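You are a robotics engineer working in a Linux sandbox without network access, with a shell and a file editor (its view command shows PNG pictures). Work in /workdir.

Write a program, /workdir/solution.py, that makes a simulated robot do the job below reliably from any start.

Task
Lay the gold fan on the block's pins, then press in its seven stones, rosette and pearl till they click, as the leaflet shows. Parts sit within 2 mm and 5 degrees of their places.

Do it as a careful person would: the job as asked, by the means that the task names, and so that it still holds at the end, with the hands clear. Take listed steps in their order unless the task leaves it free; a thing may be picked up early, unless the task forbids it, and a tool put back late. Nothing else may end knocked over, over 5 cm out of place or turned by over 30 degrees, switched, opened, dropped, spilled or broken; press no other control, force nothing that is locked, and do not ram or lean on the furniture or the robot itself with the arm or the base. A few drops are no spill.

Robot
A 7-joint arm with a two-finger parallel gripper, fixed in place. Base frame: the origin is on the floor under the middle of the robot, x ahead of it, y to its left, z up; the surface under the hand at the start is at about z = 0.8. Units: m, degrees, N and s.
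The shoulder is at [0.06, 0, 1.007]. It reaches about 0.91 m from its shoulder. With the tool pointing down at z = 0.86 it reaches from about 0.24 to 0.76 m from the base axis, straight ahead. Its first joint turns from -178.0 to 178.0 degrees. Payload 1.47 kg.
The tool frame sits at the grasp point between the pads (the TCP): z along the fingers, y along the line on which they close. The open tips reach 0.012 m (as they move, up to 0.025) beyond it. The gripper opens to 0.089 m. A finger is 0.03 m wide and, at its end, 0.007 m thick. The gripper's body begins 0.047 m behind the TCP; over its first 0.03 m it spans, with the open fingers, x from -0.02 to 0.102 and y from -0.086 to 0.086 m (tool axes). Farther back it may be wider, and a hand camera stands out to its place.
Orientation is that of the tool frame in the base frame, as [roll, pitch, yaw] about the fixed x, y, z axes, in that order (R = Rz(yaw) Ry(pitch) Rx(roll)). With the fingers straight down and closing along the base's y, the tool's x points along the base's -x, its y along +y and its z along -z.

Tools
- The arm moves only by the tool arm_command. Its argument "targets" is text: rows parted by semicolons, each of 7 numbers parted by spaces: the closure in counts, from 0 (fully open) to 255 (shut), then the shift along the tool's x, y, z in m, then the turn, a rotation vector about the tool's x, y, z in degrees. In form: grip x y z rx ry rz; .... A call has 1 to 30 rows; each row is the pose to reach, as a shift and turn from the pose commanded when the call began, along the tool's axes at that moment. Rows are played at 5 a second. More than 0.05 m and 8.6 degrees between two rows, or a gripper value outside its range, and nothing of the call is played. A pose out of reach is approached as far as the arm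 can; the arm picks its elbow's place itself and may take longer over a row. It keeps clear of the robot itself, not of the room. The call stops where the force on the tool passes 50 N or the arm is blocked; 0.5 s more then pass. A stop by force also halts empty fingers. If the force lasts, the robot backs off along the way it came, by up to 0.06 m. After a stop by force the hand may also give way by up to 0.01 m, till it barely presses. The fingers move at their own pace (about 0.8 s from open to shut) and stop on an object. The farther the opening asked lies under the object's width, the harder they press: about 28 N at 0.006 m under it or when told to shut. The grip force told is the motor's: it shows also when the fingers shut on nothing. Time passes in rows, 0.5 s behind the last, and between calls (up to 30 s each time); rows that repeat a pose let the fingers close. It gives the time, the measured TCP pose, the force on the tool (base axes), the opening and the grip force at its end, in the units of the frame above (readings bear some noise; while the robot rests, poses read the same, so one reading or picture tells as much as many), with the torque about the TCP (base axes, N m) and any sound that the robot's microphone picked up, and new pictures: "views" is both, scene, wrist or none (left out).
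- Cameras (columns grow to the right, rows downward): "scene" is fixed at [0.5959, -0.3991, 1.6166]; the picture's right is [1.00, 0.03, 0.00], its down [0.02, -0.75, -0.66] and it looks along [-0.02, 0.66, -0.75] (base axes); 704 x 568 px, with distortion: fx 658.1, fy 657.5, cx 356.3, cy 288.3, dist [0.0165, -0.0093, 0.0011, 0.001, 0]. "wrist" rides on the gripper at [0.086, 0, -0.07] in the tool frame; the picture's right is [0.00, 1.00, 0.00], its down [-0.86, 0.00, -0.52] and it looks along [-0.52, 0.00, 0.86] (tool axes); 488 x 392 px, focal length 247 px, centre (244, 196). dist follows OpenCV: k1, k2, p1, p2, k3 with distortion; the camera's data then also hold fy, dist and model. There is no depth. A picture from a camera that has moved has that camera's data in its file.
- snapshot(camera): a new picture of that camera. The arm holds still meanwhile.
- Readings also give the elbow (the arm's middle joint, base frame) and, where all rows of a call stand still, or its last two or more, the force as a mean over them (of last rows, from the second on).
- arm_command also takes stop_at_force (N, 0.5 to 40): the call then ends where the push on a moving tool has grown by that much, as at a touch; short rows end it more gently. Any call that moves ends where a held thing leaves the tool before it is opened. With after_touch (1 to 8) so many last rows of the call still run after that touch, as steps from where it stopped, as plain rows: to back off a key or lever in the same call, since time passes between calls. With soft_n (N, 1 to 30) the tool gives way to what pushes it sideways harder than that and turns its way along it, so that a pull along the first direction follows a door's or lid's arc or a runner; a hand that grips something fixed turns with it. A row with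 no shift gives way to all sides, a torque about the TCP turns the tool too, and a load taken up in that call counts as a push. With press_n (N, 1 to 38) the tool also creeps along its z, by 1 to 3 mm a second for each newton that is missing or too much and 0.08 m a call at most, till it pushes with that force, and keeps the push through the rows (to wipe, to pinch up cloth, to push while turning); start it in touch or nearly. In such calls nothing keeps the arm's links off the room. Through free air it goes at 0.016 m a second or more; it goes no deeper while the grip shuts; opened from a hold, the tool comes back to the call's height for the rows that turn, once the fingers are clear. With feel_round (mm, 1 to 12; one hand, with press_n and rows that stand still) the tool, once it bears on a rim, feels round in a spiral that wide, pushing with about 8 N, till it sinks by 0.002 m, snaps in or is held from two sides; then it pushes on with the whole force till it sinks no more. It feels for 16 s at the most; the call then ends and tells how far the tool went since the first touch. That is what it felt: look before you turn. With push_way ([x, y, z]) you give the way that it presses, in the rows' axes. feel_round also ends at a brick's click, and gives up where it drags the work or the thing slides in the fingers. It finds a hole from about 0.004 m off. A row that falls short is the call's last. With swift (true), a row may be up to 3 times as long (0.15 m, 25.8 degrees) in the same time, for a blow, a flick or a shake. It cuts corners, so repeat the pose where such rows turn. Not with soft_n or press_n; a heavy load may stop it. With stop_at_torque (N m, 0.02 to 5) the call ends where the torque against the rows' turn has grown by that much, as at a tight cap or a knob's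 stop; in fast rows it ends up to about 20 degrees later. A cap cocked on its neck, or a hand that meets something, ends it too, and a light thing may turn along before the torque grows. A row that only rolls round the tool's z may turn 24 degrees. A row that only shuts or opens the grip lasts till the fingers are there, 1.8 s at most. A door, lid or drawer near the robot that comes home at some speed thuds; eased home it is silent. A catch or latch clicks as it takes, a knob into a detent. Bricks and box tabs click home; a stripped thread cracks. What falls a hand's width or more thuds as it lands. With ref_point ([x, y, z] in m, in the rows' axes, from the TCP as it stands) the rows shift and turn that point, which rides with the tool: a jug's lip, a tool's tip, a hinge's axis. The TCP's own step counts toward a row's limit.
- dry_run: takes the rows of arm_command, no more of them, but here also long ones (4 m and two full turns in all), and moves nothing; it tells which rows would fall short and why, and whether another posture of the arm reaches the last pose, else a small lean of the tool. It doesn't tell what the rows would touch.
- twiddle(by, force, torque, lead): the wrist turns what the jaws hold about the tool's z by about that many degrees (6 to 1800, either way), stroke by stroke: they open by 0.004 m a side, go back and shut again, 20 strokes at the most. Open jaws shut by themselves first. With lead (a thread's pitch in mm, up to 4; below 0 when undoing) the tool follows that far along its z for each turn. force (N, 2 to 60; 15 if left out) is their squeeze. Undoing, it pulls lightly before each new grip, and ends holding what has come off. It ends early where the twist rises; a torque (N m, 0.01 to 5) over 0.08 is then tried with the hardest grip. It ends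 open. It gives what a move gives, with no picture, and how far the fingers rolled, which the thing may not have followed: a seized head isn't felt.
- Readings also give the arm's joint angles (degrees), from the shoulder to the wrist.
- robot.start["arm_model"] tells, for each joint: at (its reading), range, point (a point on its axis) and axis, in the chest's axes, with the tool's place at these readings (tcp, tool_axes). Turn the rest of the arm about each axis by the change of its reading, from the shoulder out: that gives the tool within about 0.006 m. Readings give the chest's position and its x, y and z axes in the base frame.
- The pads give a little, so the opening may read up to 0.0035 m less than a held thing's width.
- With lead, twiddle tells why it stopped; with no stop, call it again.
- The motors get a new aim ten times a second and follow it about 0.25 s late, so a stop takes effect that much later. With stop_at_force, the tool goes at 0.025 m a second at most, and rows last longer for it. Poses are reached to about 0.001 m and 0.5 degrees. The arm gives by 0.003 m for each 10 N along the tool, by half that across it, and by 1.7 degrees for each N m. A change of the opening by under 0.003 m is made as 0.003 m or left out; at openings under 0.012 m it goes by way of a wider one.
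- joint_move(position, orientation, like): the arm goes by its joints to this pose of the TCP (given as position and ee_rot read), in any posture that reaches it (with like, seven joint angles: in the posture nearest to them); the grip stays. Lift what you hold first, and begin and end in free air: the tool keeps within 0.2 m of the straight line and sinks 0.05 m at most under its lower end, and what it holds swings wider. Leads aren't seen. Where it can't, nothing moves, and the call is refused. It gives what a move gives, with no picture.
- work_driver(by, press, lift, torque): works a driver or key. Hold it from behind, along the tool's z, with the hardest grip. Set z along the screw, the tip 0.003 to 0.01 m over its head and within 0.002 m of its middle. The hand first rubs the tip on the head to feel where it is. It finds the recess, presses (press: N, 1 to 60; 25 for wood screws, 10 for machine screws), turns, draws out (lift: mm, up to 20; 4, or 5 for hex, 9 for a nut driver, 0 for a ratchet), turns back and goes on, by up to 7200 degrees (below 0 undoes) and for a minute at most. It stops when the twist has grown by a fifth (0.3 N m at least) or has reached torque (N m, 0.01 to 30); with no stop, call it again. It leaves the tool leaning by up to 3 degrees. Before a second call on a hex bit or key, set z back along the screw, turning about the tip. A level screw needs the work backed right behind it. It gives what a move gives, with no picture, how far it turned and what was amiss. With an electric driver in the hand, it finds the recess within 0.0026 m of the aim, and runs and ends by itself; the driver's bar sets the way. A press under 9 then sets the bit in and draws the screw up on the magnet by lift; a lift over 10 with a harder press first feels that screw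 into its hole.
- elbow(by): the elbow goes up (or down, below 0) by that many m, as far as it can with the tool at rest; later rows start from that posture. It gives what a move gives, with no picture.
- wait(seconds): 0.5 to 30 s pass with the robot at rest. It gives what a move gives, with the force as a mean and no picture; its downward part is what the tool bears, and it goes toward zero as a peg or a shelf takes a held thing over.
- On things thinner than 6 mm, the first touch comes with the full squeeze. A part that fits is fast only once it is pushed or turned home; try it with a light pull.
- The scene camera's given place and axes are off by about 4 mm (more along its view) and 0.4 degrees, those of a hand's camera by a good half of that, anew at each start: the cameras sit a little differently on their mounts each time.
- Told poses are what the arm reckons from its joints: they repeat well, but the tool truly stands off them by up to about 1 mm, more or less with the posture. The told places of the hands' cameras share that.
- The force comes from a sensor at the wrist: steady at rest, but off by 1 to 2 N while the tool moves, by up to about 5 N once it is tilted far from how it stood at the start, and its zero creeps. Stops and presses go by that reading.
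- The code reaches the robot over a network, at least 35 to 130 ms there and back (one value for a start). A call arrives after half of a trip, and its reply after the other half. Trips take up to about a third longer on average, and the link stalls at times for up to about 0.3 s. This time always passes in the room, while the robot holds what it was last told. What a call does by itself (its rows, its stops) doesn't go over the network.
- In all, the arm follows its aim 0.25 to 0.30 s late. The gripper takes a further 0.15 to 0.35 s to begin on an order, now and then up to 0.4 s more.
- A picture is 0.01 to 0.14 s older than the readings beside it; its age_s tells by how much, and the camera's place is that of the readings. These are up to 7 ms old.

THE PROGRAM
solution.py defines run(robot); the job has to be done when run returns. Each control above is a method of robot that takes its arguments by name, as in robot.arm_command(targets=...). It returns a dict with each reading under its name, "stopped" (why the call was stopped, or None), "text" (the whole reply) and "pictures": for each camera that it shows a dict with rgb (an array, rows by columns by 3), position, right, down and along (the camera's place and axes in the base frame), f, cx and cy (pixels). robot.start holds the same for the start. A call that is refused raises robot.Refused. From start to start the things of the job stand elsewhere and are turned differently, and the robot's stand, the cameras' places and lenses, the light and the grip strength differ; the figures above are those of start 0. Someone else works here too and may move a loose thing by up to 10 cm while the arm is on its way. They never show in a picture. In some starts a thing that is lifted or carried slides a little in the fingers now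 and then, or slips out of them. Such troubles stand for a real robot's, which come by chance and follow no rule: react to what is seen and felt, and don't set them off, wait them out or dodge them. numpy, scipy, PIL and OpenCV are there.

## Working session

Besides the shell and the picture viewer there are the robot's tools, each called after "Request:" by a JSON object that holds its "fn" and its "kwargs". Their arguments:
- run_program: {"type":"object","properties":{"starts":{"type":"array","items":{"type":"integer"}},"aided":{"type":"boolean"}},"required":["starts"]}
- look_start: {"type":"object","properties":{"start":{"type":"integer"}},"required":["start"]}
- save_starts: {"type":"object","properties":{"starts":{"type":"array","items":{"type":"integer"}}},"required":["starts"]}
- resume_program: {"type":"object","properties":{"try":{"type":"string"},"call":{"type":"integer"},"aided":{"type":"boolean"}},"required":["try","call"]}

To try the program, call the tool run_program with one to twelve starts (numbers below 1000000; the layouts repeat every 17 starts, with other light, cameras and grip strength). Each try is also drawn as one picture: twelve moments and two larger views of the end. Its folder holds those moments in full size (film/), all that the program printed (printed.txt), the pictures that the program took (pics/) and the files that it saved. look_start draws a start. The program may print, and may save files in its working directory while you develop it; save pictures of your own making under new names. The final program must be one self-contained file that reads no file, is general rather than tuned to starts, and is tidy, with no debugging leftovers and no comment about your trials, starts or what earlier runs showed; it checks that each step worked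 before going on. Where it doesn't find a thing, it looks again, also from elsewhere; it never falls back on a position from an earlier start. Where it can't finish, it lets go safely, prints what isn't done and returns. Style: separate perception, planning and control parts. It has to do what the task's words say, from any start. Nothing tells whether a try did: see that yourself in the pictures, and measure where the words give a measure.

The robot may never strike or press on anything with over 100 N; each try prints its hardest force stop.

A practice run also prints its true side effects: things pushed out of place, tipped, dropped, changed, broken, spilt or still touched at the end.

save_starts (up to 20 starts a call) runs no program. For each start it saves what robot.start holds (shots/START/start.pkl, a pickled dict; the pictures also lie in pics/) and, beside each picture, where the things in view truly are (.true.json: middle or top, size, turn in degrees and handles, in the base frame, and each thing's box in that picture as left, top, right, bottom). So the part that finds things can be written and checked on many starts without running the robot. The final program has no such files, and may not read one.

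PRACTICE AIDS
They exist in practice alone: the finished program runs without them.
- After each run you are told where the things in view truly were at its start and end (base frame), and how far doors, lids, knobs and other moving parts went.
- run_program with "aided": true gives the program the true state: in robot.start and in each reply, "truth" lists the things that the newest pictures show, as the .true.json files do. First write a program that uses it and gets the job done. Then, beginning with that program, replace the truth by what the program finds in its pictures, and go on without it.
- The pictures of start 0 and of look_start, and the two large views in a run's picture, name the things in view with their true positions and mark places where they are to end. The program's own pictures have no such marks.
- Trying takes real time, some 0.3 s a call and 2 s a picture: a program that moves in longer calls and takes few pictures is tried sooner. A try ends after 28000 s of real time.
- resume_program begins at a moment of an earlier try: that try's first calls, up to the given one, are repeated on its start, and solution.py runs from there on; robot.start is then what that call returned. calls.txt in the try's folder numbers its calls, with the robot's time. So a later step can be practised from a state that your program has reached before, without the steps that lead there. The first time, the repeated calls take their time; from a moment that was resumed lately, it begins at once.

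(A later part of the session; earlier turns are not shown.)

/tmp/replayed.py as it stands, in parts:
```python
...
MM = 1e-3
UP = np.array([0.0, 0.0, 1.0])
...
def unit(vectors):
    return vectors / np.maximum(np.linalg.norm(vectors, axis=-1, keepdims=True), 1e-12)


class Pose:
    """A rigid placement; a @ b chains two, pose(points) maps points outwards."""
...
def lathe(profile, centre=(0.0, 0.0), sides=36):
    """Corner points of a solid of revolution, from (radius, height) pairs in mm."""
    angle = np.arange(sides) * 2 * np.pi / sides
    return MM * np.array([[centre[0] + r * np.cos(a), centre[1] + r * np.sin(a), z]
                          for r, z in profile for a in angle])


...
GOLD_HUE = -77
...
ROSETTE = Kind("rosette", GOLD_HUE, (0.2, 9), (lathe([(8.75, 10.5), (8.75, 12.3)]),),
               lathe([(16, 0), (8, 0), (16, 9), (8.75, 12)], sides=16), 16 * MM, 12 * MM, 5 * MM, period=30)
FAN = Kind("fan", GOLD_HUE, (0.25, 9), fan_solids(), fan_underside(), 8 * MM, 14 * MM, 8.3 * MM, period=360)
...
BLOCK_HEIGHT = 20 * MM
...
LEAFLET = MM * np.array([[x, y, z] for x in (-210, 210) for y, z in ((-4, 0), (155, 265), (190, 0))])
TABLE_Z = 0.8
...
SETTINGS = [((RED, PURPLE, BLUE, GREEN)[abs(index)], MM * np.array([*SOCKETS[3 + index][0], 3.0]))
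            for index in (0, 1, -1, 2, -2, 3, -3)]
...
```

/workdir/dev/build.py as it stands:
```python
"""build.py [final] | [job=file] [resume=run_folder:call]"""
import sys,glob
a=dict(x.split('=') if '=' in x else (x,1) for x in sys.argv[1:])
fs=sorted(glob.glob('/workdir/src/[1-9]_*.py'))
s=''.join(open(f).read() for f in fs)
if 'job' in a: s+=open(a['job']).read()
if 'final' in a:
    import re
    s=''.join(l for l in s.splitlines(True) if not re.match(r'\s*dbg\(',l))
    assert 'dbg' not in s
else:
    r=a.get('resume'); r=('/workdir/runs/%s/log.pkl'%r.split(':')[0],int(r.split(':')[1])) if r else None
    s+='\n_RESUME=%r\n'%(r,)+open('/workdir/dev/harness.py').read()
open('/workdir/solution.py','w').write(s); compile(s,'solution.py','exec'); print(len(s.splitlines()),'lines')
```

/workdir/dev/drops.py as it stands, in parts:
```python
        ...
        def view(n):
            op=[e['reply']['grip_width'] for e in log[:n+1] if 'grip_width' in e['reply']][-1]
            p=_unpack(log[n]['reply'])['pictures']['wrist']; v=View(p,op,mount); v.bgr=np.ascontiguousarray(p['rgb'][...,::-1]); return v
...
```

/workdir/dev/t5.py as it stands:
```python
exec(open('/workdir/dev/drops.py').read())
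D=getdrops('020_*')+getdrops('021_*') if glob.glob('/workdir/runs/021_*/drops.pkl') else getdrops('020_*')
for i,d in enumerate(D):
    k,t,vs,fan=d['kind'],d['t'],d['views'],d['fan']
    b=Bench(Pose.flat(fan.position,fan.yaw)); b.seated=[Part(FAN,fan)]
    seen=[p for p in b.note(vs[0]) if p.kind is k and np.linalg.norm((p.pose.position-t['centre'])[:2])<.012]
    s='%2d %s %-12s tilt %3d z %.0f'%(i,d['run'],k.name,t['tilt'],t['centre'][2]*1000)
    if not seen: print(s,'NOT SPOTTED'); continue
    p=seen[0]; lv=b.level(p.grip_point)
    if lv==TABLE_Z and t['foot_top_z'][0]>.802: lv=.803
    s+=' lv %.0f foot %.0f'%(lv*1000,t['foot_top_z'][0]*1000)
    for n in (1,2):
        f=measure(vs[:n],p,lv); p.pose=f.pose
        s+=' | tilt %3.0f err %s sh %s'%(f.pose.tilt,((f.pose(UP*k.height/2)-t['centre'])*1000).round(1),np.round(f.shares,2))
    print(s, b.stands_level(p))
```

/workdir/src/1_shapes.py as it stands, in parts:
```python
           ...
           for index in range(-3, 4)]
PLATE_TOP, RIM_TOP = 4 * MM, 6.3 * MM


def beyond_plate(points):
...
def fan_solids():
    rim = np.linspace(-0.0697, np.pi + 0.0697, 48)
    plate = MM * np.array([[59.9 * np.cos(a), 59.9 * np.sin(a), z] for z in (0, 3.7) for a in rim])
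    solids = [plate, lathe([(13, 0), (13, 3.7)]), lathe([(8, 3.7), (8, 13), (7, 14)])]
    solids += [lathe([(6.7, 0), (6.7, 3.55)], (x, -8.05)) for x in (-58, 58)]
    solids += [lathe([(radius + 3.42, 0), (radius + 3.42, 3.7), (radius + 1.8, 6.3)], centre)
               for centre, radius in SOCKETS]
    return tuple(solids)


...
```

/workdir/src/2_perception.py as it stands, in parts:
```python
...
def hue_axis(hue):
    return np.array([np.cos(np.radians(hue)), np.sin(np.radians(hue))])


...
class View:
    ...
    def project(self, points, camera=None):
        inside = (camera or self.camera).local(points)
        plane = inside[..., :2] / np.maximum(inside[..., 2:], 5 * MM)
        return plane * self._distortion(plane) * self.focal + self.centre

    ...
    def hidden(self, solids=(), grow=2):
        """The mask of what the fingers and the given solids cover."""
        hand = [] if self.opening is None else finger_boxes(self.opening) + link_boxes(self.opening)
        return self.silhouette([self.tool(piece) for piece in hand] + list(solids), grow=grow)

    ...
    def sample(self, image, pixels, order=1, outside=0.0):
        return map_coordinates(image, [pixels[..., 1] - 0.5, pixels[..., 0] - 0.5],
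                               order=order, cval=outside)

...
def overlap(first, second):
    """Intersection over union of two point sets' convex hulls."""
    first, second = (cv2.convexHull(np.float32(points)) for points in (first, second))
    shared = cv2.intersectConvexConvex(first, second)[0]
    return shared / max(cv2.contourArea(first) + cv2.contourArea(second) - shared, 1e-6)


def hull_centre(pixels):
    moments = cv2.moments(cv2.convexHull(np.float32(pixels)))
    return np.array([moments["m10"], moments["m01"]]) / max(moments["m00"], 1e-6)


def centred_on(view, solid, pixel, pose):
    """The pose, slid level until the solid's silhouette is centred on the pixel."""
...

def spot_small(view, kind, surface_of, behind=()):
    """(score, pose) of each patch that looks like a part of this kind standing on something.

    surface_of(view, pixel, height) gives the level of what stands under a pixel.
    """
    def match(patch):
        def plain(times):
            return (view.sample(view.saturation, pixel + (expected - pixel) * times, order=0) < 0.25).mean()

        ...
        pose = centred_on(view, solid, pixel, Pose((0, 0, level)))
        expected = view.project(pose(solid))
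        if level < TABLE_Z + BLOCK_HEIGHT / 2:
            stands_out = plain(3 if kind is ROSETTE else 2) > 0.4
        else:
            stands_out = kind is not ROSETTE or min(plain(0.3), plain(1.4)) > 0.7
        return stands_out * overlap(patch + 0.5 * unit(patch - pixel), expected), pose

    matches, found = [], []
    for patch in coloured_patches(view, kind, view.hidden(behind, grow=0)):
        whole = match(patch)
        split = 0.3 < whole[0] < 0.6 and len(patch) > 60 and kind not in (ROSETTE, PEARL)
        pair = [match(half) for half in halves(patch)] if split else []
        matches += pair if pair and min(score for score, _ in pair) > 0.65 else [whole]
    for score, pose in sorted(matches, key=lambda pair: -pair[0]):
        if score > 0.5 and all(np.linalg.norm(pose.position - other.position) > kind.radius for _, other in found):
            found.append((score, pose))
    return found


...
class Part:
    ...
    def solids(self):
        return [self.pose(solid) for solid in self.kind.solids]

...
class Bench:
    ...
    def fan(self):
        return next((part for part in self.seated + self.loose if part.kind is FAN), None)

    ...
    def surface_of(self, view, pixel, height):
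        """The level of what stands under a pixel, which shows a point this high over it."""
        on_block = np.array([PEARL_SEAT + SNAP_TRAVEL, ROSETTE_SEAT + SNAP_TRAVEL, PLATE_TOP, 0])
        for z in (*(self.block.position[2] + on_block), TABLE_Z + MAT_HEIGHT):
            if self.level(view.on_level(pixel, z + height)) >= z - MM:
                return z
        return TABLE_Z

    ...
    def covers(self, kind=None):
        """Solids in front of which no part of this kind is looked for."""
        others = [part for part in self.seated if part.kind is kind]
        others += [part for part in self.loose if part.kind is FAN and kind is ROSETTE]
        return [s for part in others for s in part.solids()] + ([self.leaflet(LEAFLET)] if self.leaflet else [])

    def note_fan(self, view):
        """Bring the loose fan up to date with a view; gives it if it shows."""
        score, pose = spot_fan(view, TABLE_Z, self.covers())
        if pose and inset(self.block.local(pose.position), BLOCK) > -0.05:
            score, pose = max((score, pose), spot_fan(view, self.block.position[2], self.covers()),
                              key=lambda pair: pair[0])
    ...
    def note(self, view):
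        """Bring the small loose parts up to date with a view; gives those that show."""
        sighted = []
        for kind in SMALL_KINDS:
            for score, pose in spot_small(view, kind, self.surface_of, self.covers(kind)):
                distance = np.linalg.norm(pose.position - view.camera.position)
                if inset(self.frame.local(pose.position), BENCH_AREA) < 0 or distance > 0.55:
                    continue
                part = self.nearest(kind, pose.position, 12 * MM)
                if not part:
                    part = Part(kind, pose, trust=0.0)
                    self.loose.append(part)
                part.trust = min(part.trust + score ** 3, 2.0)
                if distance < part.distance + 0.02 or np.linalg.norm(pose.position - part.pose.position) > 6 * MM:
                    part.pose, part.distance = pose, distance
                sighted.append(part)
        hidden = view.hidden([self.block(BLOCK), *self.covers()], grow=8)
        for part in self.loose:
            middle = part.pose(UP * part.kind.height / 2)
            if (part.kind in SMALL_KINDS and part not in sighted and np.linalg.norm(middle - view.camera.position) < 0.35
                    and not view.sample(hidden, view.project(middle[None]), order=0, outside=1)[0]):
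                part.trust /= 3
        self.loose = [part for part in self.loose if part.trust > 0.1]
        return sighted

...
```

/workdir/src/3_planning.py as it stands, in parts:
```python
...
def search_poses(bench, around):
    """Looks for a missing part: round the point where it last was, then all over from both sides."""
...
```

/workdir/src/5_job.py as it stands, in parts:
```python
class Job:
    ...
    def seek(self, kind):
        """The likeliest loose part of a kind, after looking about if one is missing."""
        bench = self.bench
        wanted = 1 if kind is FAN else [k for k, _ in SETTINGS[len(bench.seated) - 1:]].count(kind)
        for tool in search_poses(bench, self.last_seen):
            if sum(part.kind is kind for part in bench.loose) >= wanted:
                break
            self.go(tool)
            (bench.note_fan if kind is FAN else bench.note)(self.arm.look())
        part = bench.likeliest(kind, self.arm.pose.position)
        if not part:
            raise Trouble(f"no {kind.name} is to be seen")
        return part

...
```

View /workdir/z.png

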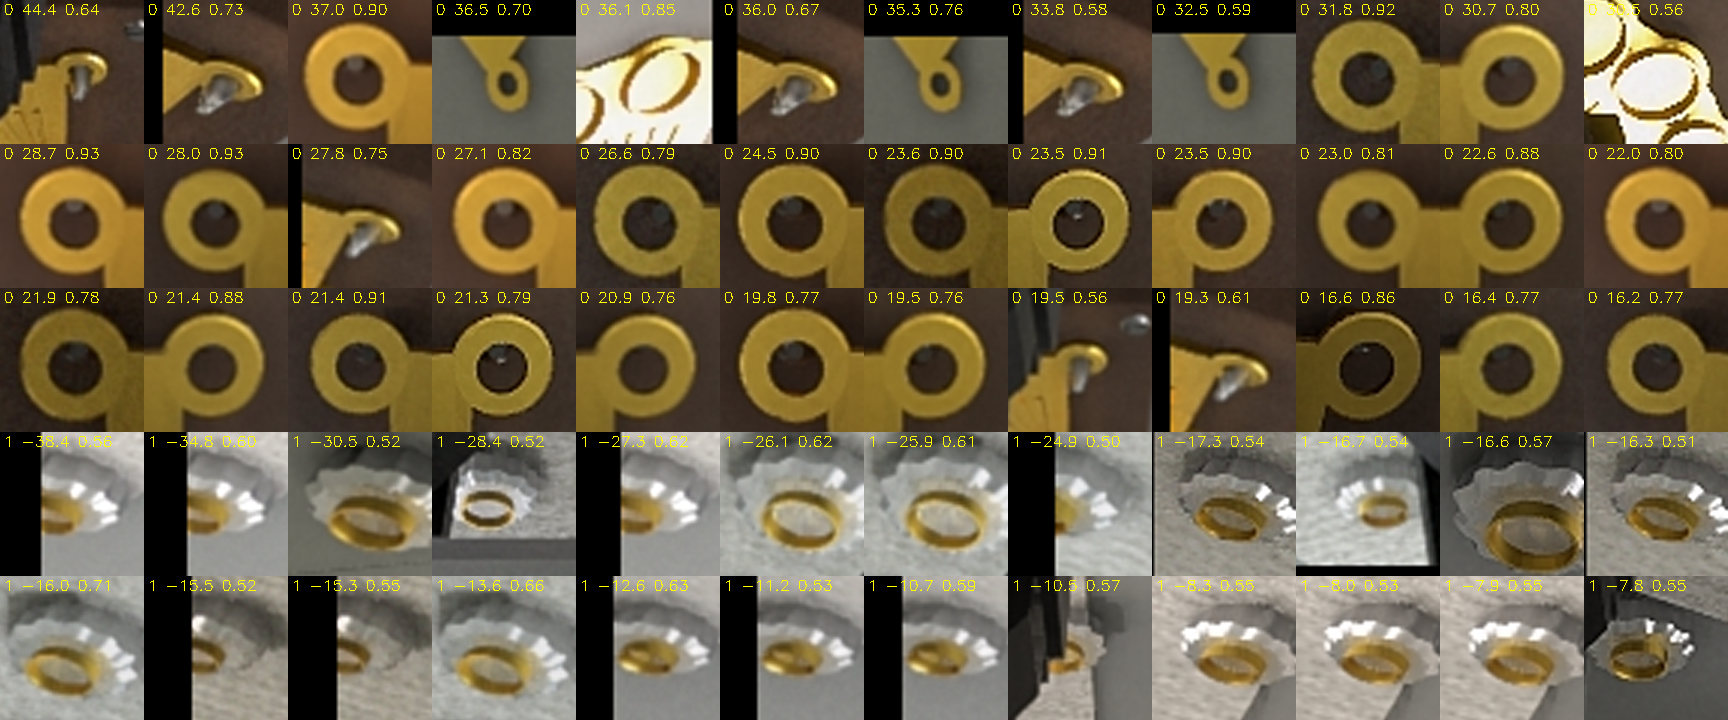

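```bash
cd /workdir; python3 - <<'EOF'
p='src/2_perception.py'; s=open(p).read()
old=s[s.index("def spot_small("):s.index("    matches, found = [], []")]
new='''def stands_out(view, kind, pose):
    """Whether a coloured patch has the surroundings that such a part would have."""
    def circle(image, radius, height):
        return view.sample(image, view.project(pose(lathe([(radius, height)], sides=24))))

    if kind is ROSETTE:   # a gold ring on a white body
        gold = view.chroma @ hue_axis(GOLD_HUE)
        ring = np.percentile(np.max([circle(gold, radius, 11.5) for radius in (7, 8, 9)], axis=0), 30)
        beside = max(np.percentile(circle(gold, 13.5, 9), 90), circle(gold, 2.5, 11.5).min())
        return ring > beside + 2 and np.median(circle(view.saturation, 13.5, 9)) < 0.25
    return (pose.position[2] > TABLE_Z + BLOCK_HEIGHT / 2
            or np.percentile(circle(view.saturation, 2.3 * kind.radius / MM, kind.height / MM / 2), 40) < 0.25)


def spot_small(view, kind, surface_of, behind=()):
    """(score, pose) of each patch that looks like a part of this kind standing on something.

    surface_of(view, pixel, height) gives the level of what stands under a pixel.
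    """
    def match(patch):
        pixel, solid = hull_centre(patch), kind.solids[0]
        pose = centred_on(view, solid, pixel, Pose(UP * surface_of(view, pixel, solid[:, 2].mean())))
        return overlap(patch + 0.5 * unit(patch - pixel), view.project(pose(solid))), pose

'''
s=s.replace(old,new)
s=s.replace('''        if score > 0.5 and all(np.linalg.norm(pose.position - other.position) > kind.radius for _, other in found):
''','''        apart = all(np.linalg.norm(pose.position - other.position) > kind.radius for _, other in found)
        if score > 0.5 and apart and stands_out(view, kind, pose):
''')
s=s.replace('''        others = [part for part in self.seated if part.kind is kind]
        others += [part for part in self.loose if part.kind is FAN and kind is ROSETTE]
        return [s for part in others for s in part.solids()] + ([self.leaflet(LEAFLET)] if self.leaflet else [])
''','''        others = [part for part in self.seated if part.kind is kind]
        others += [part for part in self.loose if part.kind is FAN and kind is ROSETTE]
        return [s for part in others for s in part.solids()] + ([self.leaflet(LEAFLET)] if self.leaflet else [])

    def lacks(self, kind):
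        """Whether a part of this kind is unaccounted for."""
        wanted = [FAN, *(other for other, _ in SETTINGS)].count(kind)
        return sum(part.kind is kind for part in self.seated + self.loose) < wanted
''')
s=s.replace('''                if not part:
                    part = Part(kind, pose, trust=0.0)
''','''                if not part and pose.position[2] >= self.block.position[2] - MM and not self.lacks(kind):
                    continue
                if not part:
                    part = Part(kind, pose, trust=0.0)
''')
open(p,'w').write(s)
p='src/5_job.py'; s=open(p).read()
s=s.replace('''        wanted = 1 if kind is FAN else [k for k, _ in SETTINGS[len(bench.seated) - 1:]].count(kind)
        for tool in search_poses(bench, self.last_seen):
            if sum(part.kind is kind for part in bench.loose) >= wanted:
                break
''','''        for tool in search_poses(bench, self.last_seen):
            if not bench.lacks(kind):
                break
''')
open(p,'w').write(s)
EOF
python3 dev/t8.py '01[89]_*' '023_*' | tail -7; python3 dev/t5.py | cut -c1-150 | grep -E "rosette|NOT"; python3 dev/t9.py '01[89]_*' '023_*'
```

```text
red stone [(39, 1.0, [0.88, 0.9]), (8, 1.0, [0.88, 0.9]), (19, 0.95, [0.85, 0.91]), (15, 0.93, [0.88, 0.93])]
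purple stone [(46, 1.0, [0.89, 0.93]), (22, 1.0, [0.85, 0.94]), (27, 1.0, [0.87, 0.91]), (19, 0.95, [0.89, 0.92])]
blue stone [(66, 1.0, [0.87, 0.93]), (26, 1.0, [0.86, 0.93]), (27, 1.0, [0.88, 0.92]), (20, 0.95, [0.74, 0.92])]
green stone [(70, 1.0, [0.88, 0.93]), (101, 0.98, [0.86, 0.94]), (42, 0.98, [0.87, 0.92]), (26, 0.96, [0.78, 0.88])]
pearl [(78, 1.0, [0.89, 0.94]), (67, 1.0, [0.89, 0.93]), (29, 1.0, [0.87, 0.92]), (20, 0.95, [0.85, 0.89])]
rosette [(84, 1.0, [0.92, 0.95]), (44, 0.84, [0.0, 0.91]), (17, 0.59, [0.0, 0.79]), (13, 0.77, [0.0, 0.73])]
23
 7 020_start24 rosette      tilt   8 z 828 lv 824 foot 819 | tilt   0 err [0.1 0.  2. ] sh [0.84] | tilt   0 err [-0. -0.  2.] sh [1.   0.49] False
15 020_start25 rosette      tilt   0 z 806 lv 800 foot 800 | tilt   0 err [-0.1  0.1  0. ] sh [1.] | tilt   0 err [-0.1  0.1  0. ] sh [1.   0.92] True
23 020_start32 rosette      tilt  35 z 834 lv 824 foot 816 | tilt  39 err [-0.9  0.7 -0.4] sh [0.95] | tilt  31 err [-1.1  0.9 -0.7] sh [0.87 0.89] Fa
31 020_start33 rosette      tilt   0 z 809 lv 803 foot 803 | tilt   0 err [-0.6 -1.   0. ] sh [1.] | tilt   0 err [-0.6 -1.   0. ] sh [1.   0.82] Fals
1093 5
```

View /workdir/z.png

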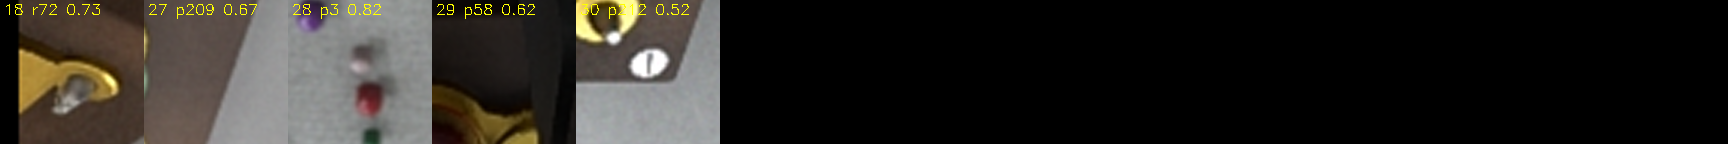

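```bash
cd /workdir; python3 - <<'EOF'
p='src/2_perception.py'; s=open(p).read()
s=s.replace("for radius in (7, 8, 9)], axis=0), 30)","for radius in (7, 8, 9)], axis=0), 40)").replace("np.percentile(circle(gold, 13.5, 9), 90)","np.percentile(circle(gold, 14, 9), 75)").replace("return ring > beside + 2 and np.median(circle(view.saturation, 13.5, 9)) < 0.25","return ring > beside + 3 and np.median(circle(view.saturation, 14, 9)) < 0.25")
s=s.replace("view.hidden(behind, grow=0)):","view.hidden(behind, grow=2 * (kind is ROSETTE))):")
open(p,'w').write(s)
EOF
(python3 dev/t8.py '01[89]_*' '023_*' | tail -2; cp z.png /tmp/z8.png);  python3 dev/t9.py '01[89]_*' '023_*'; python3 -c "
import cv2,numpy as np
a=cv2.imread('/tmp/z8.png');b=cv2.imread('/workdir/z.png');w=max(a.shape[1],b.shape[1])
cv2.imwrite('/workdir/z.png',np.vstack([np.pad(x,((0,10),(0,w-x.shape[1]),(0,0))) for x in (a,b)]))"
```

```text
rosette [(84, 1.0, [0.92, 0.95]), (44, 1.0, [0.77, 0.91]), (17, 0.88, [0.38, 0.83]), (13, 0.85, [0.12, 0.73])]
11
1093 19
```

View /workdir/z.png

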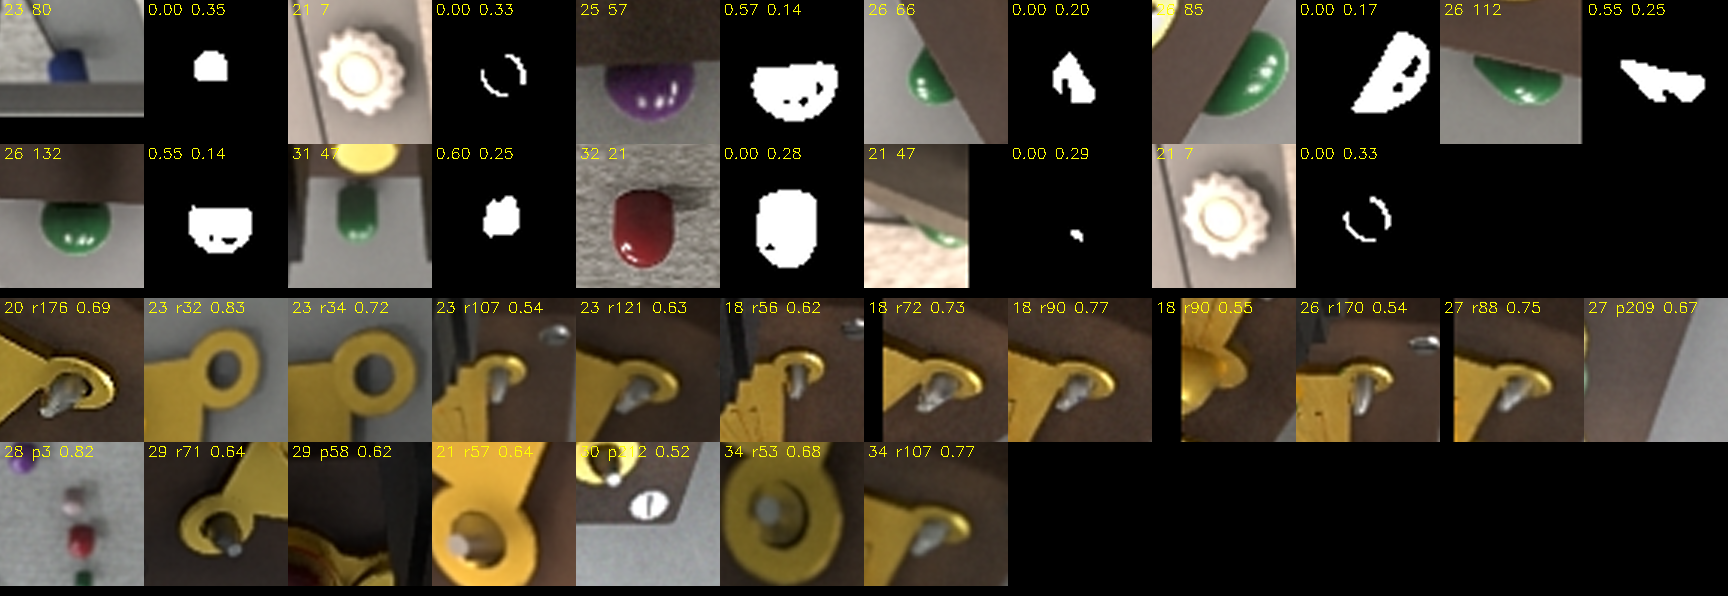

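```bash
cd /workdir; python3 - <<'EOF'
p='src/1_shapes.py'; s=open(p).read()
s=s.replace('''PLATE_TOP, RIM_TOP = 4 * MM, 6.3 * MM
''','''PLATE_TOP, RIM_TOP = 4 * MM, 6.3 * MM
EYELETS = [lathe([(6.7, 0), (6.7, 3.55)], (x, -8.05)) for x in (-58, 58)]
''')
s=s.replace('''    solids = [plate, lathe([(13, 0), (13, 3.7)]), lathe([(8, 3.7), (8, 13), (7, 14)])]
    solids += [lathe([(6.7, 0), (6.7, 3.55)], (x, -8.05)) for x in (-58, 58)]
''','''    solids = [plate, *EYELETS, lathe([(13, 0), (13, 3.7)]), lathe([(8, 3.7), (8, 13), (7, 14)])]
''')
open(p,'w').write(s)
p='src/2_perception.py'; s=open(p).read()
s=s.replace('''        others = [part for part in self.seated if part.kind is kind]
        others += [part for part in self.loose if part.kind is FAN and kind is ROSETTE]
        return [s for part in others for s in part.solids()] + ([self.leaflet(LEAFLET)] if self.leaflet else [])
''','''        solids = [solid for part in self.seated if part.kind is kind for solid in part.solids()]
        if kind is ROSETTE and self.fan:
            solids += map(self.fan.pose, EYELETS if self.seated else FAN.solids)
        return solids + ([self.leaflet(LEAFLET)] if self.leaflet else [])
''')
open(p,'w').write(s)
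EOF
python3 dev/build.py
```

```text
1741 lines
```

Request:
{"fn": "run_program", "kwargs": {"starts": [35,36,37,38,39,40,41,42,43,44,45,46]}}

```text
start 35: the program ran to its end; ended at 429 s after 237 calls; force stops 0; side effects: none; picture: runs/024_start35/film.png
truly, at the start (base frame, m): fan setting middle [0.431, 0.565, 0.807], turned -23.0 degrees; green stone middle [0.695, 0.033, 0.807], turned -55.0 degrees; blue stone middle [0.434, 0.338, 0.807], turned 33.0 degrees; purple stone middle [0.695, 0.22, 0.811], turned -36.0 degrees; red stone middle [0.746, 0.056, 0.808], turned -33.0 degrees; purple stone middle [0.681, 0.269, 0.808], turned 4.0 degrees; blue stone middle [0.527, 0.354, 0.807], turned 8.0 degrees; green stone middle [0.624, 0.294, 0.81], turned 49.0 degrees; rosette middle [0.81, 0.069, 0.806], turned -60.0 degrees; pearl middle [0.607, 0.261, 0.81], turned 68.0 degrees
truly, at the end (base frame, m): fan setting middle [0.543, 0.459, 0.827], turned -45.0 degrees; green stone middle [0.503, 0.489, 0.83], turned -24.0 degrees; blue stone middle [0.524, 0.494, 0.83], turned 159.0 degrees; purple stone middle [0.545, 0.491, 0.831], turned -63.0 degrees; red stone middle [0.563, 0.479, 0.831], turned 5.0 degrees; purple stone middle [0.575, 0.461, 0.831], turned -132.0 degrees; blue stone middle [0.578, 0.44, 0.83], turned 94.0 degrees; green stone middle [0.573, 0.419, 0.83], turned 130.0 degrees; rosette middle [0.526, 0.442, 0.834], turned -15.0 degrees; pearl middle [0.526, 0.442, 0.844], turned 89.0 degrees; leaflet middle [0.83, 0.3, 0.933], turned -45.0 degrees; clamp nut middle [0.276, 0.75, 0.877], turned -45.0 degrees; pouring funnel middle [0.209, 0.706, 0.893], turned -45.0 degrees
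truly, parts that move: left low cupboard door turns from 0 (shut) to 108 (open) degrees: 0 at the start, 0 to 0 on the way, 0 at the end; right low cupboard door turns from 0 (shut) to 108 (open) degrees: 0 at the start, 0 to 0 on the way, 0 at the end
Done: the fan lies on its pins and all nine parts are pressed home.

start 36: the program ran to its end; ended at 377 s after 209 calls; force stops 0; side effects: none; picture: runs/024_start36/film.png
truly, at the start (base frame, m): fan setting middle [0.327, 0.51, 0.807], turned 89.0 degrees; green stone middle [0.535, 0.321, 0.81], turned -71.0 degrees; blue stone middle [0.555, 0.352, 0.81], turned 131.0 degrees; purple stone middle [0.683, 0.1, 0.808], turned -78.0 degrees; red stone middle [0.742, 0.094, 0.808], turned 73.0 degrees; purple stone middle [0.539, 0.181, 0.808], turned 141.0 degrees; blue stone middle [0.714, 0.135, 0.807], turned -43.0 degrees; green stone middle [0.444, 0.418, 0.807], turned 149.0 degrees; rosette middle [0.39, 0.369, 0.806], turned 140.0 degrees; pearl middle [0.509, 0.249, 0.807], turned 124.0 degrees
truly, at the end (base frame, m): fan setting middle [0.473, 0.529, 0.827], turned -45.0 degrees; green stone middle [0.432, 0.558, 0.83], turned -91.0 degrees; blue stone middle [0.453, 0.564, 0.83], turned -131.0 degrees; purple stone middle [0.474, 0.561, 0.831], turned -123.0 degrees; red stone middle [0.493, 0.549, 0.831], turned 124.0 degrees; purple stone middle [0.504, 0.531, 0.831], turned -114.0 degrees; blue stone middle [0.508, 0.509, 0.83], turned 46.0 degrees; green stone middle [0.502, 0.488, 0.83], turned 171.0 degrees; rosette middle [0.456, 0.512, 0.834], turned 135.0 degrees; pearl middle [0.456, 0.512, 0.844], turned 170.0 degrees; leaflet middle [0.746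, 0.37, 0.933], turned -47.0 degrees; clamp nut middle [0.205, 0.82, 0.877], turned -45.0 degrees; pouring funnel middle [0.138, 0.777, 0.893], turned -45.0 degrees
truly, parts that move: left low cupboard door turns from 0 (shut) to 108 (open) degrees: 0 at the start, 0 to 0 on the way, 0 at the end; right low cupboard door turns from 0 (shut) to 108 (open) degrees: 0 at the start, 0 to 0 on the way, 0 at the end
Done: the fan lies on its pins and all nine parts are pressed home.

start 37: the program ran to its end; ended at 391 s after 222 calls; force stops 0; side effects: none; picture: runs/024_start37/film.png
truly, at the start (base frame, m): fan setting middle [0.347, 0.493, 0.807], turned 100.0 degrees; green stone middle [0.45, 0.301, 0.807], turned -149.0 degrees; blue stone middle [0.779, 0.104, 0.807], turned 2.0 degrees; purple stone middle [0.577, 0.268, 0.811], turned 162.0 degrees; red stone middle [0.669, 0.219, 0.811], turned 32.0 degrees; purple stone middle [0.515, 0.367, 0.808], turned 5.0 degrees; blue stone middle [0.485, 0.393, 0.807], turned 127.0 degrees; green stone middle [0.404, 0.397, 0.807], turned -50.0 degrees; rosette middle [0.561, 0.321, 0.809], turned -84.0 degrees; pearl middle [0.542, 0.193, 0.807], turned 116.0 degrees
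truly, at the end (base frame, m): fan setting middle [0.509, 0.495, 0.827], turned -45.0 degrees; green stone middle [0.468, 0.524, 0.83], turned -165.0 degrees; blue stone middle [0.489, 0.53, 0.83], turned 5.0 degrees; purple stone middle [0.51, 0.526, 0.831], turned 100.0 degrees; red stone middle [0.528, 0.515, 0.831], turned 71.0 degrees; purple stone middle [0.54, 0.496, 0.831], turned 45.0 degrees; blue stone middle [0.543, 0.475, 0.83], turned -177.0 degrees; green stone middle [0.538, 0.454, 0.83], turned -36.0 degrees; rosette middle [0.492, 0.478, 0.834], turned -45.0 degrees; pearl middle [0.492, 0.478, 0.844], turned 137.0 degrees; leaflet middle [0.787, 0.339, 0.933], turned -46.0 degrees
truly, parts that move: left low cupboard door turns from 0 (shut) to 108 (open) degrees: 0 at the start, 0 to 0 on the way, 0 at the end; right low cupboard door turns from 0 (shut) to 108 (open) degrees: 0 at the start, 0 to 0 on the way, 0 at the end
Done: the fan lies on its pins and all nine parts are pressed home.

start 38: the program ran to its end; ended at 374 s after 219 calls; force stops 0; side effects: none; picture: runs/024_start38/film.png
truly, at the start (base frame, m): fan setting middle [0.354, 0.511, 0.807], turned -51.0 degrees; green stone middle [0.588, 0.361, 0.807], turned -162.0 degrees; blue stone middle [0.493, 0.422, 0.807], turned 131.0 degrees; purple stone middle [0.528, 0.392, 0.811], turned -87.0 degrees; red stone middle [0.414, 0.351, 0.808], turned -105.0 degrees; purple stone middle [0.576, 0.288, 0.811], turned 138.0 degrees; blue stone middle [0.317, 0.411, 0.807], turned 125.0 degrees; green stone middle [0.5, 0.224, 0.807], turned 129.0 degrees; rosette middle [0.554, 0.184, 0.806], turned 93.0 degrees; pearl middle [0.724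, 0.219, 0.807], turned 163.0 degrees
truly, at the end (base frame, m): fan setting middle [0.473, 0.529, 0.827], turned -45.0 degrees; green stone middle [0.502, 0.488, 0.83], turned -48.0 degrees; blue stone middle [0.508, 0.509, 0.83], turned 158.0 degrees; purple stone middle [0.504, 0.531, 0.831], turned -42.0 degrees; red stone middle [0.492, 0.549, 0.831], turned -96.0 degrees; purple stone middle [0.474, 0.561, 0.831], turned 74.0 degrees; blue stone middle [0.453, 0.564, 0.83], turned 68.0 degrees; green stone middle [0.432, 0.558, 0.83], turned 134.0 degrees; rosette middle [0.456, 0.512, 0.834], turned 106.0 degrees; pearl middle [0.456, 0.512, 0.844], turned -107.0 degrees; leaflet middle [0.759, 0.37, 0.933], turned -45.0 degrees; clamp nut middle [0.205, 0.82, 0.877], turned -45.0 degrees; pouring funnel middle [0.138, 0.777, 0.893], turned -45.0 degrees
truly, parts that move: left low cupboard door turns from 0 (shut) to 108 (open) degrees: 0 at the start, 0 to 0 on the way, 0 at the end; right low cupboard door turns from 0 (shut) to 108 (open) degrees: 0 at the start, 0 to 0 on the way, 0 at the end
Trouble: the fan is not where it was.
Done: the fan lies on its pins and all nine parts are pressed home.

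start 39: the program ran to its end; ended at 479 s after 280 calls; force stops 0; side effects: none; picture: runs/024_start39/film.png
truly, at the start (base frame, m): fan setting middle [0.338, 0.485, 0.807], turned 104.0 degrees; green stone middle [0.583, 0.253, 0.81], turned -117.0 degrees; blue stone middle [0.737, 0.117, 0.81], turned 52.0 degrees; purple stone middle [0.483, 0.41, 0.808], turned 59.0 degrees; red stone middle [0.578, 0.179, 0.808], turned -175.0 degrees; purple stone middle [0.812, 0.103, 0.808], turned -93.0 degrees; blue stone middle [0.447, 0.316, 0.807], turned -40.0 degrees; green stone middle [0.756, 0.027, 0.807], turned 150.0 degrees; rosette middle [0.635, 0.228, 0.809], turned -35.0 degrees; pearl middle [0.75, 0.203, 0.807], turned -165.0 degrees; pouring funnel middle [0.209, 0.706, 0.893], turned -45.0 degrees; clamp nut middle [0.276, 0.749, 0.877], turned -45.0 degrees
truly, at the end (base frame, m): fan setting middle [0.544, 0.46, 0.827], turned -45.0 degrees; green stone middle [0.573, 0.419, 0.83], turned -70.0 degrees; blue stone middle [0.524, 0.494, 0.83], turned -19.0 degrees; purple stone middle [0.575, 0.461, 0.831], turned 139.0 degrees; red stone middle [0.564, 0.479, 0.831], turned -149.0 degrees; purple stone middle [0.546, 0.491, 0.831], turned -133.0 degrees; blue stone middle [0.579, 0.44, 0.83], turned 17.0 degrees; green stone middle [0.503, 0.489, 0.83], turned 172.0 degrees; rosette middle [0.527, 0.442, 0.834], turned -14.0 degrees; pearl middle [0.527, 0.442, 0.844], turned -85.0 degrees; leaflet middle [0.83, 0.299, 0.933], turned -45.0 degrees; clamp nut middle [0.276, 0.749, 0.877], turned -45.0 degrees; pouring funnel middle [0.209, 0.706, 0.893], turned -45.0 degrees
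truly, parts that move: left low cupboard door turns from 0 (shut) to 108 (open) degrees: 0 at the start, 0 to 0 on the way, 0 at the end; right low cupboard door turns from 0 (shut) to 108 (open) degrees: 0 at the start, 0 to 0 on the way, 0 at the end
Trouble: there is no room for the hand.
Done: the fan lies on its pins and all nine parts are pressed home.

start 40: the program ran to its end; ended at 385 s after 228 calls; force stops 0; side effects: none; picture: runs/024_start40/film.png
truly, at the start (base frame, m): fan setting middle [0.311, 0.358, 0.807], turned 138.0 degrees; green stone middle [0.52, 0.22, 0.81], turned -40.0 degrees; blue stone middle [0.587, 0.216, 0.809], turned 31.0 degrees; purple stone middle [0.456, 0.3, 0.808], turned -27.0 degrees; red stone middle [0.578, 0.156, 0.811], turned 124.0 degrees; purple stone middle [0.569, 0.043, 0.808], turned 170.0 degrees; blue stone middle [0.716, 0.009, 0.807], turned 143.0 degrees; green stone middle [0.405, 0.317, 0.807], turned -70.0 degrees; rosette middle [0.437, 0.131, 0.806], turned -1.0 degrees; pearl middle [0.669, 0.073, 0.807], turned -10.0 degrees
truly, at the end (base frame, m): fan setting middle [0.438, 0.424, 0.827], turned -45.0 degrees; green stone middle [0.398, 0.453, 0.83], turned -44.0 degrees; blue stone middle [0.473, 0.404, 0.83], turned -144.0 degrees; purple stone middle [0.44, 0.455, 0.831], turned -114.0 degrees; red stone middle [0.458, 0.443, 0.831], turned 156.0 degrees; purple stone middle [0.47, 0.425, 0.831], turned -73.0 degrees; blue stone middle [0.419, 0.459, 0.83], turned 133.0 degrees; green stone middle [0.467, 0.383, 0.83], turned -43.0 degrees; rosette middle [0.421, 0.407, 0.834], turned 16.0 degrees; pearl middle [0.421, 0.407, 0.844], turned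 35.0 degrees; leaflet middle [0.724, 0.264, 0.933], turned -45.0 degrees; clamp nut middle [0.17, 0.714, 0.877], turned -45.0 degrees; pouring funnel middle [0.103, 0.671, 0.893], turned -45.0 degrees
truly, parts that move: left low cupboard door turns from 0 (shut) to 108 (open) degrees: 0 at the start, 0 to 0 on the way, 0 at the end; right low cupboard door turns from 0 (shut) to 108 (open) degrees: 0 at the start, 0 to 0 on the way, 0 at the end
Done: the fan lies on its pins and all nine parts are pressed home.

start 41: the program ran to its end; ended at 423 s after 255 calls; force stops 0; side effects: none; picture: runs/024_start41/film.png
truly, at the start (base frame, m): fan setting middle [0.258, 0.365, 0.807], turned -147.0 degrees; green stone middle [0.44, 0.208, 0.807], turned 78.0 degrees; blue stone middle [0.398, 0.195, 0.807], turned 101.0 degrees; purple stone middle [0.704, 0.027, 0.808], turned -46.0 degrees; red stone middle [0.62, 0.036, 0.811], turned -42.0 degrees; purple stone middle [0.393, 0.296, 0.808], turned 141.0 degrees; blue stone middle [0.528, 0.054, 0.81], turned -113.0 degrees; green stone middle [0.398, 0.254, 0.807], turned -69.0 degrees; rosette middle [0.475, 0.16, 0.809], turned -81.0 degrees; pearl middle [0.559, 0.125, 0.81], turned 177.0 degrees; leaflet middle [0.724, 0.193, 0.933], turned -45.0 degrees
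truly, at the end (base frame, m): fan setting middle [0.438, 0.353, 0.827], turned -45.0 degrees; green stone middle [0.397, 0.383, 0.83], turned 69.0 degrees; blue stone middle [0.473, 0.333, 0.83], turned 171.0 degrees; purple stone middle [0.469, 0.355, 0.831], turned 101.0 degrees; red stone middle [0.458, 0.373, 0.831], turned 2.0 degrees; purple stone middle [0.44, 0.385, 0.831], turned 59.0 degrees; blue stone middle [0.418, 0.388, 0.83], turned -110.0 degrees; green stone middle [0.467, 0.313, 0.83], turned -36.0 degrees; rosette middle [0.421, 0.336, 0.834], turned -44.0 degrees; pearl middle [0.421, 0.336, 0.844], turned -145.0 degrees; leaflet middle [0.724, 0.193, 0.933], turned -45.0 degrees
truly, parts that move: left low cupboard door turns from 0 (shut) to 108 (open) degrees: 0 at the start, 0 to 0 on the way, 0 at the end; right low cupboard door turns from 0 (shut) to 108 (open) degrees: 0 at the start, 0 to 0 on the way, 0 at the end
Trouble: the arm stopped in row 15: the held thing left the tool.
Trouble: the red stone does not go into its place.
Done: the fan lies on its pins and all nine parts are pressed home.

start 42: the program ran to its end; ended at 362 s after 215 calls; force stops 0; side effects: none; picture: runs/024_start42/film.png
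truly, at the start (base frame, m): fan setting middle [0.314, 0.535, 0.807], turned -103.0 degrees; green stone middle [0.584, 0.115, 0.81], turned 163.0 degrees; blue stone middle [0.428, 0.3, 0.807], turned 137.0 degrees; purple stone middle [0.421, 0.351, 0.808], turned -150.0 degrees; red stone middle [0.606, 0.147, 0.811], turned -79.0 degrees; purple stone middle [0.479, 0.247, 0.811], turned 40.0 degrees; blue stone middle [0.625, 0.186, 0.807], turned -81.0 degrees; green stone middle [0.46, 0.319, 0.807], turned -53.0 degrees; rosette middle [0.535, 0.21, 0.809], turned -57.0 degrees; pearl middle [0.453, 0.151, 0.807], turned -152.0 degrees
truly, at the end (base frame, m): fan setting middle [0.438, 0.424, 0.827], turned -45.0 degrees; green stone middle [0.398, 0.453, 0.83], turned 178.0 degrees; blue stone middle [0.473, 0.404, 0.83], turned -165.0 degrees; purple stone middle [0.47, 0.426, 0.831], turned -81.0 degrees; red stone middle [0.458, 0.444, 0.831], turned -44.0 degrees; purple stone middle [0.44, 0.456, 0.831], turned -22.0 degrees; blue stone middle [0.418, 0.459, 0.83], turned -169.0 degrees; green stone middle [0.468, 0.383, 0.83], turned -67.0 degrees; rosette middle [0.421, 0.407, 0.834], turned -15.0 degrees; pearl middle [0.421, 0.407, 0.844], turned -124.0 degrees; leaflet middle [0.724, 0.264, 0.933], turned -45.0 degrees; clamp nut middle [0.17, 0.714, 0.877], turned -45.0 degrees; pouring funnel middle [0.103, 0.671, 0.893], turned -45.0 degrees
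truly, parts that move: right low cupboard door turns from 0 (shut) to 108 (open) degrees: 0 at the start, 0 to 0 on the way, 0 at the end; left low cupboard door turns from 0 (shut) to 108 (open) degrees: 0 at the start, 0 to 0 on the way, 0 at the end
Trouble: the red stone is not where it was.
Done: the fan lies on its pins and all nine parts are pressed home.

start 43: the program ran to its end; ended at 364 s after 207 calls; force stops 0; side effects: none; picture: runs/024_start43/film.png
truly, at the start (base frame, m): fan setting middle [0.328, 0.338, 0.807], turned -47.0 degrees; green stone middle [0.624, 0.062, 0.807], turned 25.0 degrees; blue stone middle [0.353, 0.521, 0.807], turned -99.0 degrees; purple stone middle [0.592, 0.116, 0.811], turned -35.0 degrees; red stone middle [0.283, 0.275, 0.807], turned -20.0 degrees; purple stone middle [0.55, 0.175, 0.811], turned -58.0 degrees; blue stone middle [0.662, 0.03, 0.807], turned -62.0 degrees; green stone middle [0.432, 0.34, 0.807], turned 36.0 degrees; rosette middle [0.534, 0.248, 0.809], turned -39.0 degrees; pearl middle [0.643, 0.17, 0.807], turned 71.0 degrees; leaflet middle [0.724, 0.264, 0.933], turned -45.0 degrees
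truly, at the end (base frame, m): fan setting middle [0.438, 0.424, 0.827], turned -45.0 degrees; green stone middle [0.398, 0.453, 0.83], turned 45.0 degrees; blue stone middle [0.419, 0.459, 0.83], turned -170.0 degrees; purple stone middle [0.44, 0.456, 0.831], turned -80.0 degrees; red stone middle [0.458, 0.444, 0.831], turned -19.0 degrees; purple stone middle [0.47, 0.426, 0.831], turned 47.0 degrees; blue stone middle [0.473, 0.404, 0.83], turned 37.0 degrees; green stone middle [0.468, 0.383, 0.83], turned 51.0 degrees; rosette middle [0.421, 0.407, 0.834], turned 45.0 degrees; pearl middle [0.421, 0.407, 0.844], turned -130.0 degrees; leaflet middle [0.724, 0.264, 0.933], turned -45.0 degrees; clamp nut middle [0.17, 0.714, 0.877], turned -45.0 degrees; pouring funnel middle [0.103, 0.671, 0.893], turned -45.0 degrees
truly, parts that move: left low cupboard door turns from 0 (shut) to 108 (open) degrees: 0 at the start, 0 to 0 on the way, 0 at the end; right low cupboard door turns from 0 (shut) to 108 (open) degrees: 0 at the start, 0 to 0 on the way, 0 at the end
Done: the fan lies on its pins and all nine parts are pressed home.

start 44: the program ran to its end; ended at 390 s after 221 calls; force stops 0; side effects: none; picture: runs/024_start44/film.png
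truly, at the start (base frame, m): fan setting middle [0.366, 0.399, 0.807], turned -19.0 degrees; green stone middle [0.451, 0.213, 0.807], turned 130.0 degrees; blue stone middle [0.661, 0.054, 0.807], turned -19.0 degrees; purple stone middle [0.664, 0.212, 0.809], turned 6.0 degrees; red stone middle [0.511, 0.148, 0.808], turned 153.0 degrees; purple stone middle [0.463, 0.331, 0.808], turned 30.0 degrees; blue stone middle [0.718, 0.087, 0.807], turned -118.0 degrees; green stone middle [0.52, 0.279, 0.81], turned 67.0 degrees; rosette middle [0.473, 0.254, 0.809], turned -139.0 degrees; pearl middle [0.571, 0.199, 0.81], turned -85.0 degrees
truly, at the end (base frame, m): fan setting middle [0.473, 0.459, 0.827], turned -45.0 degrees; green stone middle [0.433, 0.488, 0.83], turned 123.0 degrees; blue stone middle [0.453, 0.493, 0.83], turned -33.0 degrees; purple stone middle [0.475, 0.49, 0.831], turned 138.0 degrees; red stone middle [0.493, 0.478, 0.831], turned -180.0 degrees; purple stone middle [0.505, 0.46, 0.831], turned 111.0 degrees; blue stone middle [0.508, 0.439, 0.83], turned -25.0 degrees; green stone middle [0.503, 0.418, 0.83], turned 104.0 degrees; rosette middle [0.456, 0.441, 0.834], turned -134.0 degrees; pearl middle [0.456, 0.441, 0.844], turned -61.0 degrees; leaflet middle [0.759, 0.299, 0.933], turned -45.0 degrees; clamp nut middle [0.205, 0.749, 0.877], turned -45.0 degrees; pouring funnel middle [0.138, 0.706, 0.893], turned -45.0 degrees
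truly, parts that move: left low cupboard door turns from 0 (shut) to 108 (open) degrees: 0 at the start, 0 to 0 on the way, 0 at the end; right low cupboard door turns from 0 (shut) to 108 (open) degrees: 0 at the start, 0 to 0 on the way, 0 at the end
Done: the fan lies on its pins and all nine parts are pressed home.

start 45: the program ran to its end; ended at 374 s after 209 calls; force stops 0; side effects: none; picture: runs/024_start45/film.png
truly, at the start (base frame, m): fan setting middle [0.301, 0.459, 0.807], turned -75.0 degrees; green stone middle [0.572, 0.217, 0.81], turned 77.0 degrees; blue stone middle [0.677, 0.134, 0.807], turned 109.0 degrees; purple stone middle [0.569, 0.086, 0.808], turned -4.0 degrees; red stone middle [0.538, 0.25, 0.811], turned 99.0 degrees; purple stone middle [0.458, 0.284, 0.811], turned 98.0 degrees; blue stone middle [0.623, 0.092, 0.807], turned -52.0 degrees; green stone middle [0.414, 0.358, 0.807], turned 157.0 degrees; rosette middle [0.528, 0.146, 0.806], turned 14.0 degrees; pearl middle [0.507, 0.274, 0.81], turned -16.0 degrees; leaflet middle [0.724, 0.335, 0.933], turned -45.0 degrees
truly, at the end (base frame, m): fan setting middle [0.439, 0.494, 0.827], turned -45.0 degrees; green stone middle [0.398, 0.523, 0.83], turned 71.0 degrees; blue stone middle [0.473, 0.474, 0.83], turned -163.0 degrees; purple stone middle [0.44, 0.526, 0.831], turned -49.0 degrees; red stone middle [0.458, 0.514, 0.831], turned 151.0 degrees; purple stone middle [0.47, 0.496, 0.831], turned -175.0 degrees; blue stone middle [0.419, 0.529, 0.83], turned -73.0 degrees; green stone middle [0.468, 0.454, 0.83], turned 171.0 degrees; rosette middle [0.421, 0.477, 0.834], turned 17.0 degrees; pearl middle [0.421, 0.477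, 0.844], turned 5.0 degrees; leaflet middle [0.724, 0.335, 0.933], turned -45.0 degrees; clamp nut middle [0.17, 0.785, 0.877], turned -45.0 degrees; pouring funnel middle [0.103, 0.742, 0.893], turned -45.0 degrees
truly, parts that move: left low cupboard door turns from 0 (shut) to 108 (open) degrees: 0 at the start, 0 to 0 on the way, 0 at the end; right low cupboard door turns from 0 (shut) to 108 (open) degrees: 0 at the start, 0 to 0 on the way, 0 at the end
Done: the fan lies on its pins and all nine parts are pressed home.

start 46: the program ran to its end; ended at 388 s after 221 calls; force stops 0; side effects: none; picture: runs/024_start46/film.png
truly, at the start (base frame, m): fan setting middle [0.266, 0.232, 0.807], turned -174.0 degrees; green stone middle [0.515, -0.001, 0.807], turned 6.0 degrees; blue stone middle [0.341, 0.401, 0.807], turned 40.0 degrees; purple stone middle [0.582, -0.042, 0.808], turned 1.0 degrees; red stone middle [0.53, 0.137, 0.811], turned 93.0 degrees; purple stone middle [0.489, 0.4, 0.808], turned 175.0 degrees; blue stone middle [0.437, 0.076, 0.807], turned -102.0 degrees; green stone middle [0.653, -0.004, 0.807], turned -62.0 degrees; rosette middle [0.71, -0.024, 0.806], turned 132.0 degrees; pearl middle [0.692, 0.018, 0.807], turned -167.0 degrees
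truly, at the end (base frame, m): fan setting middle [0.438, 0.353, 0.827], turned -45.0 degrees; green stone middle [0.467, 0.312, 0.83], turned 79.0 degrees; blue stone middle [0.473, 0.333, 0.83], turned 170.0 degrees; purple stone middle [0.44, 0.384, 0.831], turned -24.0 degrees; red stone middle [0.458, 0.372, 0.831], turned 120.0 degrees; purple stone middle [0.469, 0.354, 0.831], turned -104.0 degrees; blue stone middle [0.418, 0.388, 0.83], turned -128.0 degrees; green stone middle [0.397, 0.382, 0.83], turned -41.0 degrees; rosette middle [0.421, 0.336, 0.834], turned -165.0 degrees; pearl middle [0.421, 0.336, 0.844], turned -111.0 degrees; leaflet middle [0.719, 0.197, 0.933], turned -44.0 degrees; clamp nut middle [0.17, 0.643, 0.877], turned -45.0 degrees; pouring funnel middle [0.103, 0.6, 0.893], turned -45.0 degrees
truly, parts that move: left low cupboard door turns from 0 (shut) to 108 (open) degrees: 0 at the start, 0 to 0 on the way, 0 at the end; right low cupboard door turns from 0 (shut) to 108 (open) degrees: 0 at the start, 0 to 0 on the way, 0 at the end
Done: the fan lies on its pins and all nine parts are pressed home.
```

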